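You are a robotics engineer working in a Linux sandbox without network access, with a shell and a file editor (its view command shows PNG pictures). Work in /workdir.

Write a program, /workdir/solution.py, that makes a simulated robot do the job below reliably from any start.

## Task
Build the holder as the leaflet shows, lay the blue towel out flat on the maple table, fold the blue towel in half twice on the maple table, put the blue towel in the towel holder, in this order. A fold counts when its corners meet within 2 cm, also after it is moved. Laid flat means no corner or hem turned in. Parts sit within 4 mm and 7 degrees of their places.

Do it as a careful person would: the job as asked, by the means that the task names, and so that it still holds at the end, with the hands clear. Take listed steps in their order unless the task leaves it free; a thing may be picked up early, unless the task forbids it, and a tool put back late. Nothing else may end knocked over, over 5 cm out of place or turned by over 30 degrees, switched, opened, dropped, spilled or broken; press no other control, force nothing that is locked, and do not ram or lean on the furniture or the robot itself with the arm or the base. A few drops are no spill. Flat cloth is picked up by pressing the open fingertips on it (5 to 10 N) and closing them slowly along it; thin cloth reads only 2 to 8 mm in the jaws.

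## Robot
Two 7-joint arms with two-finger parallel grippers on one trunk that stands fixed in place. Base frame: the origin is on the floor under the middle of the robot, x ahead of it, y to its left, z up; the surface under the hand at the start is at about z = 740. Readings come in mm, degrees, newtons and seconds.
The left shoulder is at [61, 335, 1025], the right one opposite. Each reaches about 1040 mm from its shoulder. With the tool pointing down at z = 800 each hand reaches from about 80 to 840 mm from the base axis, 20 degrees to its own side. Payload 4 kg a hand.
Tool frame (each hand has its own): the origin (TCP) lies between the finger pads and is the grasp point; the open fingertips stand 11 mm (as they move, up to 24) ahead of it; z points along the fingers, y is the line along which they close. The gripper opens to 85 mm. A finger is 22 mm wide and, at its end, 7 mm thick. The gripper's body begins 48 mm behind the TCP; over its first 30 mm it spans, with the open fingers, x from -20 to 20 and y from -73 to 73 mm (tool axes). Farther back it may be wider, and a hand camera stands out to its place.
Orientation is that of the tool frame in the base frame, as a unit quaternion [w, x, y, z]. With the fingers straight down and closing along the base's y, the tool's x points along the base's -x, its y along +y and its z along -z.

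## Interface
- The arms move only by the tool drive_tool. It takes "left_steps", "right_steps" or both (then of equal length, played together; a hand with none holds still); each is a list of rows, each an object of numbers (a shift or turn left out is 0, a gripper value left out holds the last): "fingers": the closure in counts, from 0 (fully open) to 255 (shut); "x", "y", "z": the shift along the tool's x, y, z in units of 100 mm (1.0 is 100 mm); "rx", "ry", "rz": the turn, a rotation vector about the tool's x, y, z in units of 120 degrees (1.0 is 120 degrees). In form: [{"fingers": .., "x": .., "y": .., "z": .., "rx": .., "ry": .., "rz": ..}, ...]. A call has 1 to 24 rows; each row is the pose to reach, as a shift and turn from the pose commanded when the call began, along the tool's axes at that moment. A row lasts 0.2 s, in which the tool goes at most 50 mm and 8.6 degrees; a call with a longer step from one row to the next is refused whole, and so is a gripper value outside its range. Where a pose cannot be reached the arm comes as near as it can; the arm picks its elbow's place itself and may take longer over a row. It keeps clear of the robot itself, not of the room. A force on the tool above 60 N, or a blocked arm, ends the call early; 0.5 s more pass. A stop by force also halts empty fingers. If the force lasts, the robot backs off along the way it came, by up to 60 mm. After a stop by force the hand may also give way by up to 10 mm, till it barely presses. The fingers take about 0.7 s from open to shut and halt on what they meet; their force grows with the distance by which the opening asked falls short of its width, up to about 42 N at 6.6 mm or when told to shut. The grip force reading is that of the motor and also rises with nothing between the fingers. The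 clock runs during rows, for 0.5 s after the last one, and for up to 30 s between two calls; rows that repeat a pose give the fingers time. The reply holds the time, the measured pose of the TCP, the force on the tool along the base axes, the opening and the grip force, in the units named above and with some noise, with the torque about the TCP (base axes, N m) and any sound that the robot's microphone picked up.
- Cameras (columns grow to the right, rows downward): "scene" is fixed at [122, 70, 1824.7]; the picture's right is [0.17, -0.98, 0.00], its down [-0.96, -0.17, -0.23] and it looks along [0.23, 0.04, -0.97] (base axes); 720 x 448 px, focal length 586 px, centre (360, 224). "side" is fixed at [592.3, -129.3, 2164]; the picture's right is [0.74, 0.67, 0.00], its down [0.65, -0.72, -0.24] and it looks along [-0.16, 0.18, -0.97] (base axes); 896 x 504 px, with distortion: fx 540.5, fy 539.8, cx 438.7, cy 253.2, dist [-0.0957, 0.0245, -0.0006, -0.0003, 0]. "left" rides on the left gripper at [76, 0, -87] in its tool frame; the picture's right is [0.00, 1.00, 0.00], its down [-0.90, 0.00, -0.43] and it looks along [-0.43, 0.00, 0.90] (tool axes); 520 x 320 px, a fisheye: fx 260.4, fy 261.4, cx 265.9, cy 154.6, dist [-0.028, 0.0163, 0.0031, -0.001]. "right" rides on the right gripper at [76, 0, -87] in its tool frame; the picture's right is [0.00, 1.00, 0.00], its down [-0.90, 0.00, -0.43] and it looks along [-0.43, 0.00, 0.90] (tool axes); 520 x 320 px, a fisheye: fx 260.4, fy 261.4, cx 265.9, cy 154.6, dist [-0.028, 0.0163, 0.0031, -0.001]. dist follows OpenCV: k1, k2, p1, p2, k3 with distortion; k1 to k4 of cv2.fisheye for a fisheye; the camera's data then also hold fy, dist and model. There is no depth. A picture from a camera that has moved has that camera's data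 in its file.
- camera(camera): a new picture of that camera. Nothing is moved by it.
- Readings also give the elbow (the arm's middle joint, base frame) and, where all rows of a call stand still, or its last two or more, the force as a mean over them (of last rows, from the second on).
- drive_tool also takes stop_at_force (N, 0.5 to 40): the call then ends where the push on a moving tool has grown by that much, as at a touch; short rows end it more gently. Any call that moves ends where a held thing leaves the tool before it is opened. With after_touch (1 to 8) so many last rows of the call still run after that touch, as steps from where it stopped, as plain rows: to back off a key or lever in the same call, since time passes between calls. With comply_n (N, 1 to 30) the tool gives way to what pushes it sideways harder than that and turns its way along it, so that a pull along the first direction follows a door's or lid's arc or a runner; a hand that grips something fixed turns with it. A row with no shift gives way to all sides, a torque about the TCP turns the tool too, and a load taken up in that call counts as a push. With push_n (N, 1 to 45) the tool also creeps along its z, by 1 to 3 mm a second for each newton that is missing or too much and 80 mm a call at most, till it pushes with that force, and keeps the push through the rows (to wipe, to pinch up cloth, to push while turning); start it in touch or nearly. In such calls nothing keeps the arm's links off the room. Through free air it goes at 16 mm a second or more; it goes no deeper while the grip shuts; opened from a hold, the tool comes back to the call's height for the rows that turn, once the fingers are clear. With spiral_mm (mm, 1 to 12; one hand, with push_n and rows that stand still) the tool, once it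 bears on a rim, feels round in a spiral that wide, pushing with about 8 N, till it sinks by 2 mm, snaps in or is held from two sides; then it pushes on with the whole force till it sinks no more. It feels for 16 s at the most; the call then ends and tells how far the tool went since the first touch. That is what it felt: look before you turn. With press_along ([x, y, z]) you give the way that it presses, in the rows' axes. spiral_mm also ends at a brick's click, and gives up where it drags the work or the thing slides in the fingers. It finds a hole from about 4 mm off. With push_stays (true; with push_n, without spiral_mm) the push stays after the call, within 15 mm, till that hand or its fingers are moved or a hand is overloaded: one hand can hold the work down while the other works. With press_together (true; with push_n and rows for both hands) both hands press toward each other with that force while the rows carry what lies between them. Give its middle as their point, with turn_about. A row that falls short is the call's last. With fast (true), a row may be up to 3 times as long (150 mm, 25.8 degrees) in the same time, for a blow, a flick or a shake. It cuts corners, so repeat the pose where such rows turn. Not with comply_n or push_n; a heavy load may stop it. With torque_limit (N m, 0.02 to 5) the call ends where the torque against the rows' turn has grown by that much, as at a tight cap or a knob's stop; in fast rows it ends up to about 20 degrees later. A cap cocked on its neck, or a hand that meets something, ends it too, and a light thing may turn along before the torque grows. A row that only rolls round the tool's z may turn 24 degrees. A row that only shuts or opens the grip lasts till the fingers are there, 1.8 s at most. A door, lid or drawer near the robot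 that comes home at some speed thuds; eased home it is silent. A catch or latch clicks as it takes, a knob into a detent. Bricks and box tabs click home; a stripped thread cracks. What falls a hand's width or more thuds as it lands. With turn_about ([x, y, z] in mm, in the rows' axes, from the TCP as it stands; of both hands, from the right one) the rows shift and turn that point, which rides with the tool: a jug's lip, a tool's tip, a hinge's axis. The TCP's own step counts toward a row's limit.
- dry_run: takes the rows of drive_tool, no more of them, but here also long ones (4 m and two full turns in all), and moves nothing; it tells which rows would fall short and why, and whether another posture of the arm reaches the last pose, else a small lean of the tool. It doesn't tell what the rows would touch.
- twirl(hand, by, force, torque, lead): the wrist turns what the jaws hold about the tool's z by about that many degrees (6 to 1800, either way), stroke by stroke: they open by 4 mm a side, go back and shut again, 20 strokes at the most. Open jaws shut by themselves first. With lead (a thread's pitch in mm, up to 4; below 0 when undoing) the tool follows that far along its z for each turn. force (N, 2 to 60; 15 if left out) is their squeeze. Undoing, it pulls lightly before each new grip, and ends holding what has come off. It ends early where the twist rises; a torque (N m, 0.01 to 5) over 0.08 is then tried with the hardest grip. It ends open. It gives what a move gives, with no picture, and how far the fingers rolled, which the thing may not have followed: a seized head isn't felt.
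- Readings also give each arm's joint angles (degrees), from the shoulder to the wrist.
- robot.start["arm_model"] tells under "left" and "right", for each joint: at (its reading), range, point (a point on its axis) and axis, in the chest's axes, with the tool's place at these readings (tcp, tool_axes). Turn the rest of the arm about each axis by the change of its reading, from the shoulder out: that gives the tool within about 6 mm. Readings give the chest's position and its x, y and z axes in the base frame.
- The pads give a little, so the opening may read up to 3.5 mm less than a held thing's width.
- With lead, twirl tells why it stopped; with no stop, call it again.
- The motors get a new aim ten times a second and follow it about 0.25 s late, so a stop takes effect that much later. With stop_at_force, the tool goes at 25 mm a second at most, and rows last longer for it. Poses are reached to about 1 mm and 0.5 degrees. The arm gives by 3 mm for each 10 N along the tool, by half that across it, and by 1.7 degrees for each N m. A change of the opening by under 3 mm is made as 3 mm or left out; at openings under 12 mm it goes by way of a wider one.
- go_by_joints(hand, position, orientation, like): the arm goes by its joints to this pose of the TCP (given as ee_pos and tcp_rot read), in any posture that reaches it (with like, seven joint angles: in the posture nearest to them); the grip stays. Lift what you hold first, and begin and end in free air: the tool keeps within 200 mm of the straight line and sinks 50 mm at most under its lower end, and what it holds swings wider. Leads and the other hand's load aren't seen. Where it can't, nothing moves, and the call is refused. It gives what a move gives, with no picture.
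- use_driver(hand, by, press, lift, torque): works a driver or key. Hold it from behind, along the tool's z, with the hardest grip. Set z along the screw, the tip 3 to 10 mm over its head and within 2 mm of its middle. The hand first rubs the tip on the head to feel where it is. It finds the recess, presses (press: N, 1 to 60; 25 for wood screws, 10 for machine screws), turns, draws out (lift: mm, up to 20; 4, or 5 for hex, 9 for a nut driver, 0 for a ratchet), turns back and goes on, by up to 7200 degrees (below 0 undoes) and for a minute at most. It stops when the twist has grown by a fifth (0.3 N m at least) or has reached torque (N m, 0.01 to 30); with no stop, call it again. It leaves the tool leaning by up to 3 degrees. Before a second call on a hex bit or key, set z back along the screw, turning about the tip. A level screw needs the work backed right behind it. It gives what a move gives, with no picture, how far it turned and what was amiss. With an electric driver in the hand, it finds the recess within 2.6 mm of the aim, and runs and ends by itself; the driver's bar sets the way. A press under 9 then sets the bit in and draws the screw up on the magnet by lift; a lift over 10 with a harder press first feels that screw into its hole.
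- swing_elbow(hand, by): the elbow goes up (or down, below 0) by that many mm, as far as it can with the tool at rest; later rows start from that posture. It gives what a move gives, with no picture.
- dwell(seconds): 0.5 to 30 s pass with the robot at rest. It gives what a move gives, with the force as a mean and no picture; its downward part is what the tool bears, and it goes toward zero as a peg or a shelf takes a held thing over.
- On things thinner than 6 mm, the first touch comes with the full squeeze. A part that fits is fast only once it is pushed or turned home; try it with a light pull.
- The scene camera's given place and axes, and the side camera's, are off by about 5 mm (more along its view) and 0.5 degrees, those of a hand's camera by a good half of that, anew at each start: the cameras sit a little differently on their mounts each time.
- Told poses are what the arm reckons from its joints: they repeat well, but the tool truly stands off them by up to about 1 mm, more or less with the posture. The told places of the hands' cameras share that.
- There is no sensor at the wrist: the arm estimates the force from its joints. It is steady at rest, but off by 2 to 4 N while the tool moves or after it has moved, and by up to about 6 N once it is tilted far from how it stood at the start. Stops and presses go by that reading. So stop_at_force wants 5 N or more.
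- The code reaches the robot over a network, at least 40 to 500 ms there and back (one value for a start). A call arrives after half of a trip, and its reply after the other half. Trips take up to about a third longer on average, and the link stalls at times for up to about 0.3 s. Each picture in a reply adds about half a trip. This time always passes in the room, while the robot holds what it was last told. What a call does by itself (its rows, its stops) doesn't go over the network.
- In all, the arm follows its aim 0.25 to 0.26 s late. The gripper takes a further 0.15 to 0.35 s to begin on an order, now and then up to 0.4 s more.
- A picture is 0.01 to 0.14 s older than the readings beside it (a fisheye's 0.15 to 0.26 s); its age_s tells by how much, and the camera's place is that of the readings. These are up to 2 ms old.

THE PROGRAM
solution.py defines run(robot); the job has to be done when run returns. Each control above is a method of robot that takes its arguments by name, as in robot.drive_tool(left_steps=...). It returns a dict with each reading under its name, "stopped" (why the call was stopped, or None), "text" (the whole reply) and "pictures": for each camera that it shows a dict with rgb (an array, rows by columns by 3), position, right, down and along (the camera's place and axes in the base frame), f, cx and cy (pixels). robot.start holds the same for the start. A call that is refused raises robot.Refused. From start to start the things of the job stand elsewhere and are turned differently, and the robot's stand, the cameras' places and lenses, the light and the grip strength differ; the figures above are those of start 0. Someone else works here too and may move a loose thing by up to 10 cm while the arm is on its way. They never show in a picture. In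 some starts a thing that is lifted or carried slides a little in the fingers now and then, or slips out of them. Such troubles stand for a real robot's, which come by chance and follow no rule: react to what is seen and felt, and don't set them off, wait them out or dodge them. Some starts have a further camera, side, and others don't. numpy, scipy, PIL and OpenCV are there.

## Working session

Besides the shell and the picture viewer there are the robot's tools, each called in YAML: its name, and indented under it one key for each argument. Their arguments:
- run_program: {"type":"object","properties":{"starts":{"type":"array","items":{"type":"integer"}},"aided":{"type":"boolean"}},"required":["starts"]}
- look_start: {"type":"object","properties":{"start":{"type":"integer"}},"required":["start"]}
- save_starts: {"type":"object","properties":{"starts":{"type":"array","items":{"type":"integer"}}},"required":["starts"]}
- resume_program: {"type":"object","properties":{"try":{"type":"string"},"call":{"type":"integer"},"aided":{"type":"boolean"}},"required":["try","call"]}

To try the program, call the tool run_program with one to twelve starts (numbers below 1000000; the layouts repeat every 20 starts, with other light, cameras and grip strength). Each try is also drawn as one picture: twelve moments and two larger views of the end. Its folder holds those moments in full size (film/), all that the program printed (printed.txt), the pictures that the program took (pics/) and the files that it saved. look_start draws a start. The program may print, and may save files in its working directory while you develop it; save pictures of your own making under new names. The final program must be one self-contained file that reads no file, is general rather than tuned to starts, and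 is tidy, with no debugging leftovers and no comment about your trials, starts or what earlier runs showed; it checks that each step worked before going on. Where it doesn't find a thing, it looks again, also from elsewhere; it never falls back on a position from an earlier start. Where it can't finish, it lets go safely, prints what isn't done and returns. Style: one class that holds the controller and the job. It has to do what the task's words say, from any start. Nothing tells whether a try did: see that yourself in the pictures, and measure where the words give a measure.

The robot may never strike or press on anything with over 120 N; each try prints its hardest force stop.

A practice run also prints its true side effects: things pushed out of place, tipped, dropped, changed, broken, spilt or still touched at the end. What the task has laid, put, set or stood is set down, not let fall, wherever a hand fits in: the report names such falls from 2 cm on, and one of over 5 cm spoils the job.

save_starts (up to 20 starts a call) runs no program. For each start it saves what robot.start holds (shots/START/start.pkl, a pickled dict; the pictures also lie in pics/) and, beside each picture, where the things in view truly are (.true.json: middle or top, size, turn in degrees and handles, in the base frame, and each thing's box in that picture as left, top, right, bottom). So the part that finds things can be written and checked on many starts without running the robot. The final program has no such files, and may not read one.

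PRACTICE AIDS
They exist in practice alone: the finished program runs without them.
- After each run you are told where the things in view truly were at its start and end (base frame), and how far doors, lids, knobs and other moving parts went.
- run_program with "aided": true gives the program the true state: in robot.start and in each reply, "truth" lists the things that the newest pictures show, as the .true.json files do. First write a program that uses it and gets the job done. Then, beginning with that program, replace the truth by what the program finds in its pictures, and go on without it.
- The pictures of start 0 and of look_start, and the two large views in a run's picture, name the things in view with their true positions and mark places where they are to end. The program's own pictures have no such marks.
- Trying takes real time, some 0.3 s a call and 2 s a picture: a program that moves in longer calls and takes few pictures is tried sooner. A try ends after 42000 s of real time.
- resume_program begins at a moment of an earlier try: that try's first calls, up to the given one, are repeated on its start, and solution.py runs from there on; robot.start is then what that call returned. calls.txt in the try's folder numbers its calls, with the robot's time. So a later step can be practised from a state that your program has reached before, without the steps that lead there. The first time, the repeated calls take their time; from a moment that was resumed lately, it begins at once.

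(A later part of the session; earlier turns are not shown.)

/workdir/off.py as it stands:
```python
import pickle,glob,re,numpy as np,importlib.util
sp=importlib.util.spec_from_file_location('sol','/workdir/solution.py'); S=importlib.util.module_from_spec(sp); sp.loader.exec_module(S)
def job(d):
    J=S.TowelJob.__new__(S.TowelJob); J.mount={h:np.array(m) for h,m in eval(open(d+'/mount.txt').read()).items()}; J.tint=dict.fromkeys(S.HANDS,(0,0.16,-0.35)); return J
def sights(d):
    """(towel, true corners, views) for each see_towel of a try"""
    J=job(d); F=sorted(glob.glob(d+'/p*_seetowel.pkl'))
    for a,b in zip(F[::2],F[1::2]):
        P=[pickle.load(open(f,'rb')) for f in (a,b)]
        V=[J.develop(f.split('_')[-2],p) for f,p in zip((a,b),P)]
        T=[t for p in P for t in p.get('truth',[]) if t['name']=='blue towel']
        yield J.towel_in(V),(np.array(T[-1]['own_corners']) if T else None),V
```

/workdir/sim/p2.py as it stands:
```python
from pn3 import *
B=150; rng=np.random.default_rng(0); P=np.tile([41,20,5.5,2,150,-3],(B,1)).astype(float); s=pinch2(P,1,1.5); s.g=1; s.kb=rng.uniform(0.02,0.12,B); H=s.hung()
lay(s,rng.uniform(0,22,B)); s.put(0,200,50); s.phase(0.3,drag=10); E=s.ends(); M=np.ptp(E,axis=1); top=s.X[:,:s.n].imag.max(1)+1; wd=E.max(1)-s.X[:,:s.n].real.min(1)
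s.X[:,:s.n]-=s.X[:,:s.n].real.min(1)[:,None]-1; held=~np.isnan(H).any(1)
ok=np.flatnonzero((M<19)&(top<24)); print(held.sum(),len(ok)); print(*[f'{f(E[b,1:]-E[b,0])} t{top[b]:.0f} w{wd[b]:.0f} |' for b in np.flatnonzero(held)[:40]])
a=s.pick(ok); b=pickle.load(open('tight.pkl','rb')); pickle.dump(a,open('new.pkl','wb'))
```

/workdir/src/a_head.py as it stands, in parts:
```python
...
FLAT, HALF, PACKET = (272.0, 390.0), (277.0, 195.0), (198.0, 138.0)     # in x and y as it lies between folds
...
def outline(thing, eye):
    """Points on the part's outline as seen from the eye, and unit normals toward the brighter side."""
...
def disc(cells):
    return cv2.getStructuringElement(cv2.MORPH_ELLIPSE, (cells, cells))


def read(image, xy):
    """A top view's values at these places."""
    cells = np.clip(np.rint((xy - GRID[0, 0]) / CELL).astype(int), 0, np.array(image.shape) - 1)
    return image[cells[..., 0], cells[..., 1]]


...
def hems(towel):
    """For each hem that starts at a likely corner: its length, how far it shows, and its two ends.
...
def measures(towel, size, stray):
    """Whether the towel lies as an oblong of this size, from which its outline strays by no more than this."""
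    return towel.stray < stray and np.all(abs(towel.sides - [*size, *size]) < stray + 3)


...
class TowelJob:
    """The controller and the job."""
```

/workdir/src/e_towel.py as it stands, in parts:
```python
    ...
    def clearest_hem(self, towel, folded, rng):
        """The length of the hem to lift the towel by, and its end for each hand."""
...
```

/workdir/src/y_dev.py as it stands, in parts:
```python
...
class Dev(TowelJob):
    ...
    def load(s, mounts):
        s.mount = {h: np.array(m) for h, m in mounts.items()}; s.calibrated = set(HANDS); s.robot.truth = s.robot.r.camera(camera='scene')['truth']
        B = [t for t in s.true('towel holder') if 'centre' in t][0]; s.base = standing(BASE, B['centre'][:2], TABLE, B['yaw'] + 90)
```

```bash
cd /workdir; cat > tr.py <<'E'
from off import *
import cv2
M=pickle.load(open('/tmp/M.pkl','rb'))
def kind(r,xy,tol=22):
    d=np.linalg.norm(r['C'][:,:2]-xy,axis=1); i=d.argmin()
    if d[i]>tol: return -1
    return i if np.sort(d)[1]>35 else 4
rows=[]
for r in M:
    t=r['t']; cl=t.cloth.astype(np.float32)
    F={k:cv2.filter2D(cl,-1,S.disc(k).astype(np.float32)/S.disc(k).sum()) for k in (21,41,71)}
    for c in r['oc']:
        rows.append((c.score,*[S.read(F[k],c.xy) for k in F],kind(r,c.xy)))
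rows=np.array(rows)
for lo,hi in ((0,.3),(.3,.45),(.45,.6),(.6,.75),(.75,.9),(.9,1.1)):
    s=rows[(rows[:,0]>=lo)&(rows[:,0]<hi)]; print('score',lo,len(s),'single %.2f double %.2f'%(np.mean((s[:,-1]>=0)&(s[:,-1]<4)),np.mean(s[:,-1]==4)))
for j,k in ((1,21),(2,41),(3,71)):
  for lo,hi in ((0,.15),(.15,.2),(.2,.25),(.25,.3),(.3,.35),(.35,.45),(.45,1)):
    s=rows[(rows[:,j]>=lo)&(rows[:,j]<hi)]
    if len(s): print('fill',k,lo,len(s),'single %.2f double %.2f'%(np.mean((s[:,-1]>=0)&(s[:,-1]<4)),np.mean(s[:,-1]==4)))
# how many true corners are on the outline
n=[]
for r in M:
    d=np.linalg.norm(r['t'].outline[:,None]-r['C'][:,:2],axis=2).min(0); n.append((d<12).sum())
print(np.bincount(n))
J=S.TowelJob.__new__(S.TowelJob); J.lifted=[]; J.shoulder={'left':np.array([61,335,1025.]),'right':np.array([61,-335,1025.])}
res=[]
for r in M:
    L,e=J.clearest_hem(r['t'],False,np.random.default_rng(0)); k=sorted(kind(r,x.xy) for x in e.values()); res.append(tuple('F' if x<0 else 'D' if x==4 else 'S' for x in k)+((k[1]-k[0])%2 if min(k)>=0 and max(k)<4 else '',))
import collections; print(collections.Counter(res))
E
python tr.py
```

```text
score 0 139 single 0.09 double 0.04
score 0.3 144 single 0.17 double 0.01
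score 0.45 212 single 0.10 double 0.06
score 0.6 41 single 0.34 double 0.07
score 0.75 41 single 0.39 double 0.27
score 0.9 77 single 0.51 double 0.12
fill 21 0.2 3 single 0.33 double 0.33
fill 21 0.25 38 single 0.50 double 0.05
fill 21 0.3 170 single 0.35 double 0.15
fill 21 0.35 130 single 0.28 double 0.09
fill 21 0.45 313 single 0.04 double 0.01
fill 41 0.15 1 single 1.00 double 0.00
fill 41 0.2 14 single 0.71 double 0.00
fill 41 0.25 135 single 0.41 double 0.12
fill 41 0.3 122 single 0.28 double 0.15
fill 41 0.35 110 single 0.15 double 0.06
fill 41 0.45 272 single 0.04 double 0.00
fill 71 0.15 9 single 0.89 double 0.00
fill 71 0.2 28 single 0.57 double 0.07
fill 71 0.25 153 single 0.34 double 0.18
fill 71 0.3 105 single 0.25 double 0.09
fill 71 0.35 181 single 0.11 double 0.02
fill 71 0.45 178 single 0.03 double 0.01
[ 2 15 26 41 25]
Counter({('F', 'F', ''): 34, ('F', 'S', ''): 30, ('S', 'S', np.int64(1)): 20, ('F', 'D', ''): 20, ('S', 'D', ''): 3, ('S', 'S', np.int64(0)): 2})
```

```bash
cd /workdir; cat > tr2.py <<'E'
from off import *
import cv2,collections
R=pickle.load(open('/tmp/ds_078.pkl','rb')); names={r['name'] for r in R}
R+=[r for r in pickle.load(open('/tmp/ds_088.pkl','rb')) if r['name'] not in names]
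def kind(r,xy,tol=25):
    d=np.linalg.norm(r['C'][:,:2]-xy,axis=1); i=d.argmin()
    if d[i]>tol: return -1
    return i if np.sort(d)[1]>35 else 4
out=[]
for r in R:
    t=r['t']; C=r['C']; D=lambda i,j:np.linalg.norm(C[i]-C[j])
    if t.middle[1]<-150 or S.measures(t,S.FLAT,11) or S.measures(t,S.HALF,17) or S.measures(t,S.PACKET,17) or S.measures(t,S.PACKET[::-1],17): continue
    t.blue=t.blue.astype(np.float32); t.white=t.white.astype(np.float32)
    first=abs(D(0,3)-96)<4 and abs(D(1,2)-171)<4
    H=[(L,sh,a.score,b.score,kind(r,a.xy),kind(r,b.xy),a.into,np.linalg.norm(a.xy-b.xy),a.xy,b.xy) for L,sh,a,b in S.hems(t)]
    out.append((r['name'],first,t.share,H))
pickle.dump(out,open('/tmp/H.pkl','wb'))
E
python tr2.py; cat > tr3.py <<'E'
import pickle,numpy as np
O=pickle.load(open('/tmp/H.pkl','rb'))
def good(h): return min(h[4:6])>=0 and max(h[4:6])<4 and (h[4]-h[5])%2==1
def merit(h): return h[2]+h[3]+min(h[1]/h[0],1)-(h[7]<160)
F=[o for o in O if o[1]]; print('first',len(F),np.round([o[2] for o in F[:8]],2))
for o in F[:5]:
    for h in sorted(O[O.index(o)][3],key=merit)[-3:]: print('  ',o[0],h[0],round(h[1]),np.round(h[2:4],2),h[4:6],h[6].round(1))
O=[o for o in O if not o[1]]
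for lo,hi in ((0,.35),(.35,.45),(.45,.55),(.55,.62),(.62,.7),(.7,.8),(.8,.9),(.9,2)):
    s=[max(o[3],key=merit) for o in O if lo<=o[2]<hi]; a=[any(map(good,o[3])) for o in O if lo<=o[2]<hi]
    print(lo,len(s),'hit %.2f any %.2f'%(np.mean([good(h) for h in s]),np.mean(a)))
s=[max(o[3],key=merit) for o in O if o[2]<0.7]
for lo,hi in ((0,2),(2,2.2),(2.2,2.4),(2.4,2.6),(2.6,2.8),(2.8,4)):
    q=[h for h in s if lo<=merit(h)<hi]; print('merit',lo,len(q),'%.2f'%np.mean([good(h) for h in q]), 'double %.2f'%np.mean([4 in h[4:6] for h in q]))
E
python tr3.py
```

```text
first 70 [0.27 0.27 0.26 0.27 0.26 0.26 0.27 0.27]
   078_280.0 270.0 140 [0.6 0.4] (np.int64(0), np.int64(2)) [-1.   0.2]
   078_280.0 270.0 127 [0.48 0.6 ] (-1, np.int64(0)) [-0.7 -0.7]
   078_280.0 270.0 178 [1.  0.4] (np.int64(3), np.int64(2)) [-0.9 -0.5]
   078_281.0 270.0 128 [0.48 0.4 ] (-1, -1) [-0.7 -0.7]
   078_281.0 270.0 140 [0.6 0.4] (np.int64(0), np.int64(2)) [-1.   0.2]
   078_281.0 270.0 168 [1.  0.4] (np.int64(3), np.int64(2)) [-0.9 -0.4]
   078_282.0 270.0 139 [0.7 0.4] (np.int64(0), np.int64(2)) [-1.   0.2]
   078_282.0 270.0 145 [0.48 0.7 ] (-1, np.int64(0)) [-0.7 -0.7]
   078_282.0 270.0 177 [1.  0.4] (np.int64(3), np.int64(2)) [-0.9 -0.5]
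   078_283.0 390.0 134 [0.68 0.4 ] (np.int64(0), -1) [0.2 1. ]
   078_283.0 270.0 140 [0.68 0.4 ] (np.int64(0), np.int64(2)) [-1.   0.2]
   078_283.0 270.0 177 [1.  0.4] (np.int64(3), np.int64(2)) [-0.9 -0.5]
   078_284.0 390.0 133 [0.64 0.4 ] (np.int64(0), -1) [0.2 1. ]
   078_284.0 270.0 139 [0.64 0.4 ] (np.int64(0), np.int64(2)) [-1.   0.2]
   078_284.0 270.0 168 [1.  0.4] (np.int64(3), np.int64(2)) [-0.9 -0.4]
0 62 hit 0.03 any 0.15
0.35 25 hit 0.24 any 0.44
0.45 10 hit 0.10 any 0.30
0.55 4 hit 1.00 any 1.00
0.62 5 hit 0.80 any 0.80
0.7 8 hit 0.88 any 1.00
0.8 48 hit 0.88 any 0.98
0.9 74 hit 0.97 any 1.00
merit 0 60 0.05 double 0.20
merit 2 15 0.13 double 0.33
merit 2.2 15 0.27 double 0.27
merit 2.4 2 0.00 double 0.50
merit 2.6 1 1.00 double 0.00
merit 2.8 13 0.54 double 0.00
```

```bash
cd /workdir; cat p2.py; python p2.py 085 086 087 088 089 2>&1 | cut -c1-200; grep -n "inset\|11\.7" old/src_1820/e_towel.py | head
```

```text
import sys,re,glob,numpy as np
from scipy.spatial.transform import Rotation as Ro
def calls(d):
    out={}
    for m in re.split(r'\n(?=#\d+ )',open(d+'/log.txt').read()):
        L=m.split('\n'); r={'head':L[0]}
        for l in L[1:]:
            k,_,v=l.partition(': ')
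            try: r[k]=eval(v)
            except Exception: pass
        out[int(m.split()[0][1:])]=r
    return out
def tip(r,h):
    R=Ro.from_quat(np.roll(r[h+'_tcp_rot'],-1)).as_matrix(); return np.array(r[h+'_ee_pos'])+24*R[:,2],R
if __name__=='__main__':
  for run in sys.argv[1:]:
    for d in sorted(glob.glob(f'runs/{int(run):03d}_start*')):
        try: N=[eval(l) for l in open(d+'/note.txt')]
        except FileNotFoundError: continue
        C=calls(d); say=open(d+'/say.txt').read()
        for i,n in enumerate(N):
            if n[0]!='at2': continue
            cl=next((m for m in N[i:] if m[0]=='2closed'),None)
            if not cl: continue
            c=np.array(n[2]); ks=[k for k in C if n[1]<k<=cl[1]]
            P=[k for k in ks if 'push_n' in C[k]['head']]
            o=[d[-3:],open(d+'/V.txt').read().replace(' ',''),f'w{cl[3][0]}/{cl[3][1]}']
            for k in P[:1]+P[-1:]:
                t,R=tip(C[k],'left')
                def rel(a,b): u=(b-a)[:2]/np.linalg.norm((b-a)[:2]); n=np.array([-u[1],u[0]]); n*=np.sign(n[1]); return (t[:2]-a[:2])@n
                o.append(f'[{rel(c[0],c[1]):.1f} {rel(c[3],c[2]):.1f} z{t[2]-740:.1f} F{C[k]["left_contact_force"]}]')
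            o.append(f'x{t[0]:.0f} y{t[1]:.0f} zax{R[:,2].round(2)} cz{(c[:,2]-740).astype(int).tolist()}')
            print(*o)
373 (70,20,10) w3.9/3.3 [-12.7 -13.6 z-5.0 F[0.8, 2.6, 9.0]] [-13.1 -14.1 z3.2 F[2.4, 0.0, 9.6]] x414 y306 zax[ 0.01 -0.1  -1.  ] cz[1, 1, 5, 3]
374 (82,34,18) w4.8/3.9 [-14.8 -15.8 z-9.5 F[0.0, 0.5, 8.1]] [-14.1 -15.1 z2.2 F[-0.1, -1.4, 10.0]] x413 y200 zax[ 0.   -0.11 -0.99] cz[1, 1, 10, 3]
375 (64,26,11) w3.6/3.6 [-13.6 -15.6 z-3.1 F[-0.4, 2.6, 9.3]] [-13.6 -15.6 z2.8 F[-1.8, 2.4, 8.9]] x410 y152 zax[-0.   -0.11 -0.99] cz[1, 7, 8, 5]
376 (70,30,13) w5.1/6.1 [-12.0 -13.0 z-5.2 F[-1.5, -0.7, 9.8]] [-11.6 -12.6 z2.4 F[-0.1, -1.3, 9.1]] x412 y231 zax[ 0.01 -0.1  -0.99] cz[1, 2, 10, 3]
377 (70,20,10) w5.9/6.3 [-13.9 -5.1 z-5.1 F[-0.3, 0.3, 9.1]] [-14.5 -5.7 z3.3 F[0.0, 0.8, 10.4]] x413 y277 zax[ 0.01 -0.1  -1.  ] cz[2, 1, 3, 3]
378 (82,34,18) w12.8/3.5 [-12.7 -14.7 z-9.1 F[0.0, 0.9, 8.8]] [-12.4 -14.4 z2.7 F[-0.2, -1.6, 9.7]] x412 y186 zax[ 0.   -0.1  -0.99] cz[1, 2, 8, 3]
379 (64,26,11) w5.1/3.1 [-12.8 -12.8 z-3.2 F[-0.6, -1.1, 9.2]] [-12.9 -12.9 z2.8 F[0.2, -3.0, 10.1]] x414 y249 zax[ 0.01 -0.11 -0.99] cz[1, 1, 11, 3]
380 (70,30,13) w4.4/3.7 [-13.8 -15.8 z-4.7 F[0.1, 0.4, 8.2]] [-12.9 -14.9 z2.9 F[2.0, -0.1, 8.8]] x413 y222 zax[ 0.01 -0.1  -0.99] cz[1, 1, 12, 2]
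381 (70,20,10) w4.2/6.1 [-14.8 -16.8 z-5.2 F[1.1, -2.8, 9.5]] [-13.0 -15.0 z2.9 F[-1.3, -1.4, 7.6]] x413 y227 zax[ 0.   -0.11 -0.99] cz[1, 4, 6, 3]
381 (70,20,10) w4.9/6.1 [-12.0 -13.5 z-5.2 F[-0.3, 0.5, 8.4]] [-12.5 -14.0 z3.0 F[2.4, 1.1, 8.9]] x413 y228 zax[ 0.01 -0.1  -0.99] cz[1, 1, 2, 2]
382 (82,34,18) w2.9/7.7 [-15.0 -15.5 z-9.3 F[-1.5, 0.8, 9.3]] [-14.5 -15.0 z2.0 F[-1.3, 0.2, 8.9]] x412 y219 zax[-0.   -0.11 -0.99] cz[1, 3, 12, 2]
382 (82,34,18) w4.5/6.4 [-21.1 -19.2 z-9.6 F[0.0, 0.2, 8.8]] [-19.8 -17.8 z1.6 F[-1.8, 0.6, 8.3]] x416 y218 zax[ 0.   -0.1  -0.99] cz[1, 3, 14, 1]
392 (8,20,11.5) w6.3/4.5 [-9.2 -11.7 z2.1 F[0.3, 0.8, 7.0]] [-8.7 -11.2 z4.6 F[0.6, 0.5, 7.1]] x411 y199 zax[ 0.   -0.34 -0.94] cz[1, 2, 7, 3]
393 (11,15,12) w5.5/4.0 [-8.7 -10.2 z1.2 F[-0.7, 3.3, 4.8]] [-8.2 -9.7 z3.8 F[-1.5, 1.0, 5.6]] x409 y313 zax[ 0.   -0.26 -0.97] cz[1, 2, 8, 3]
394 (8,28,12) w5.2/3.5 [-8.7 -9.7 z3.9 F[-0.5, 2.2, 6.9]] [-7.6 -8.6 z6.2 F[0.3, 0.6, 7.1]] x410 y208 zax[-0.   -0.47 -0.88] cz[1, 5, 9, 3]
395 (9,-4,-4) w2.5/3.6 [8.3 6.8 z0.1 F[-1.1, 1.6, 7.3]] [7.5 6.1 z2.9 F[-2.0, -2.2, 6.7]] x413 y176 zax[ 0.    0.07 -1.  ] cz[1, 2, 13, 3]
396 (8,20,11.5) w6.0/3.6 [-9.1 -13.1 z2.1 F[2.5, 2.0, 6.4]] [-7.6 -11.6 z4.6 F[3.1, 0.8, 7.3]] x415 y231 zax[ 0.01 -0.34 -0.94] cz[1, 6, 9, 2]
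397 (11,15,12) w5.1/3.7 [-9.3 -10.8 z1.4 F[-2.6, 0.5, 7.0]] [-9.2 -10.7 z4.3 F[-2.3, -1.5, 7.5]] x413 y280 zax[-0.   -0.26 -0.97] cz[1, 3, 8, 3]
398 (8,28,12) w2.9/3.6 [-11.9 -11.8 z3.8 F[-1.6, -3.7, 8.4]] [-13.3 -13.2 z6.5 F[-0.6, -7.5, 9.9]] x411 y184 zax[-0.   -0.47 -0.88] cz[1, 1, 14, 3]
399 (9,-4,-4) w3.9/3.6 [7.8 6.8 z0.6 F[-0.4, -1.8, 5.9]] [7.1 6.1 z2.8 F[-0.6, 0.1, 7.9]] x412 y267 zax[ 0.    0.06 -1.  ] cz[1, 1, 7, 2]
400 (8,20,11.5) w4.7/4.0 [-9.5 -11.1 z2.1 F[0.5, -0.5, 8.4]] [-7.9 -9.4 z4.7 F[-0.9, 0.0, 6.0]] x411 y224 zax[ 0.   -0.34 -0.94] cz[1, 1, 8, 3]
401 (11,15,12) w6.1/3.4 [-7.4 -8.4 z0.9 F[1.2, 0.8, 6.6]] [-6.6 -7.6 z3.5 F[1.1, 1.4, 8.3]] x413 y234 zax[ 0.   -0.26 -0.97] cz[1, 3, 8, 3]
402 (8,28,12) w5.0/4.0 [-6.1 -9.6 z3.9 F[3.0, 0.2, 7.6]] [-5.6 -9.2 z6.0 F[2.1, -1.0, 7.8]] x413 y226 zax[-0.   -0.47 -0.88] cz[1, 10, 13, 2]
412 ((3,5),30) w4.5/3.6 [-7.6 -10.1 z1.9 F[-3.0, 1.9, 7.1]] [-7.1 -9.6 z4.7 F[-2.5, 0.8, 7.0]] x414 y200 zax[-0.   -0.31 -0.95] cz[1, 2, 6, 3]
413 ((0,2),30) w2.4/5.7 [-9.1 -11.1 z2.6 F[-1.0, 2.1, 7.8]] [-8.5 -10.5 z5.0 F[-1.6, 0.6, 7.0]] x410 y311 zax[ 0.   -0.3  -0.95] cz[1, 3, 6, 2]
413 ((0,2),30) w2.7/3.5 [-7.5 -12.0 z2.6 F[-2.3, -1.1, 5.5]] [-7.2 -11.6 z4.8 F[-0.5, 0.9, 8.5]] x412 y309 zax[ 0.01 -0.3  -0.95] cz[1, 2, 4, 1]
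414 ((3,8),30) w4.4/3.2 [-8.4 -11.4 z1.3 F[0.9, 0.4, 6.6]] [-9.4 -12.4 z4.4 F[-1.8, 0.6, 8.7]] x415 y208 zax[ 0.   -0.31 -0.95] cz[1, 3, 8, 3]
415 ((5,5),22) w2.9/2.9 [-9.7 -10.2 z2.6 F[-2.4, 1.8, 6.4]] [-9.6 -10.0 z8.5 F[-0.8, -0.5, 7.7]] x421 y157 zax[ 0.   -0.31 -0.95] cz[1, 4, 4, 3]
416 ((3,5),30) w2.4/2.4 [-11.1 -12.1 z2.0 F[-1.2, 2.2, 5.8]] [-11.4 -12.4 z4.7 F[-0.5, -0.7, 7.8]] x413 y228 zax[-0.   -0.31 -0.95] cz[2, 1, 5, 4]
417 ((0,2),30) w4.5/3.6 [-11.1 -13.6 z2.1 F[-3.0, 0.8, 6.5]] [-10.1 -12.6 z5.5 F[-1.7, 0.8, 7.4]] x413 y277 zax[-0.   -0.31 -0.95] cz[1, 4, 10, 3]
418 ((3,8),30) w6.8/4.0 [-10.1 -12.1 z2.4 F[-0.6, -0.2, 6.3]] [-9.7 -11.7 z4.9 F[-1.3, -2.1, 6.7]] x415 y188 zax[ 0.01 -0.32 -0.95] cz[1, 2, 8, 2]
420 ((3,5),30) w2.8/3.9 [-8.2 -7.7 z2.4 F[-1.5, 1.4, 6.0]] [-8.0 -7.5 z4.7 F[-2.7, -0.6, 8.6]] x413 y228 zax[ 0.01 -0.3  -0.95] cz[4, 1, 3, 6]
421 ((0,2),30) w4.3/3.6 [-9.7 -12.2 z2.3 F[-0.5, 1.5, 5.9]] [-9.0 -11.5 z4.6 F[-2.9, -0.4, 6.4]] x412 y230 zax[ 0.01 -0.31 -0.95] cz[1, 3, 5, 4]
422 ((3,8),30) w5.6/4.0 [-7.8 -8.8 z1.5 F[-2.1, -1.1, 9.4]] [-7.1 -8.1 z4.5 F[-2.6, -1.0, 7.0]] x416 y226 zax[ 0.01 -0.31 -0.95] cz[1, 2, 8, 3]
423 ((5,5),22) w3.5/3.5 [-7.2 -8.1 z2.1 F[-0.7, 1.2, 6.2]] [-7.6 -8.5 z4.4 F[0.3, -0.8, 5.9]] x415 y220 zax[-0.   -0.31 -0.95] cz[1, 2, 5, 3]
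```

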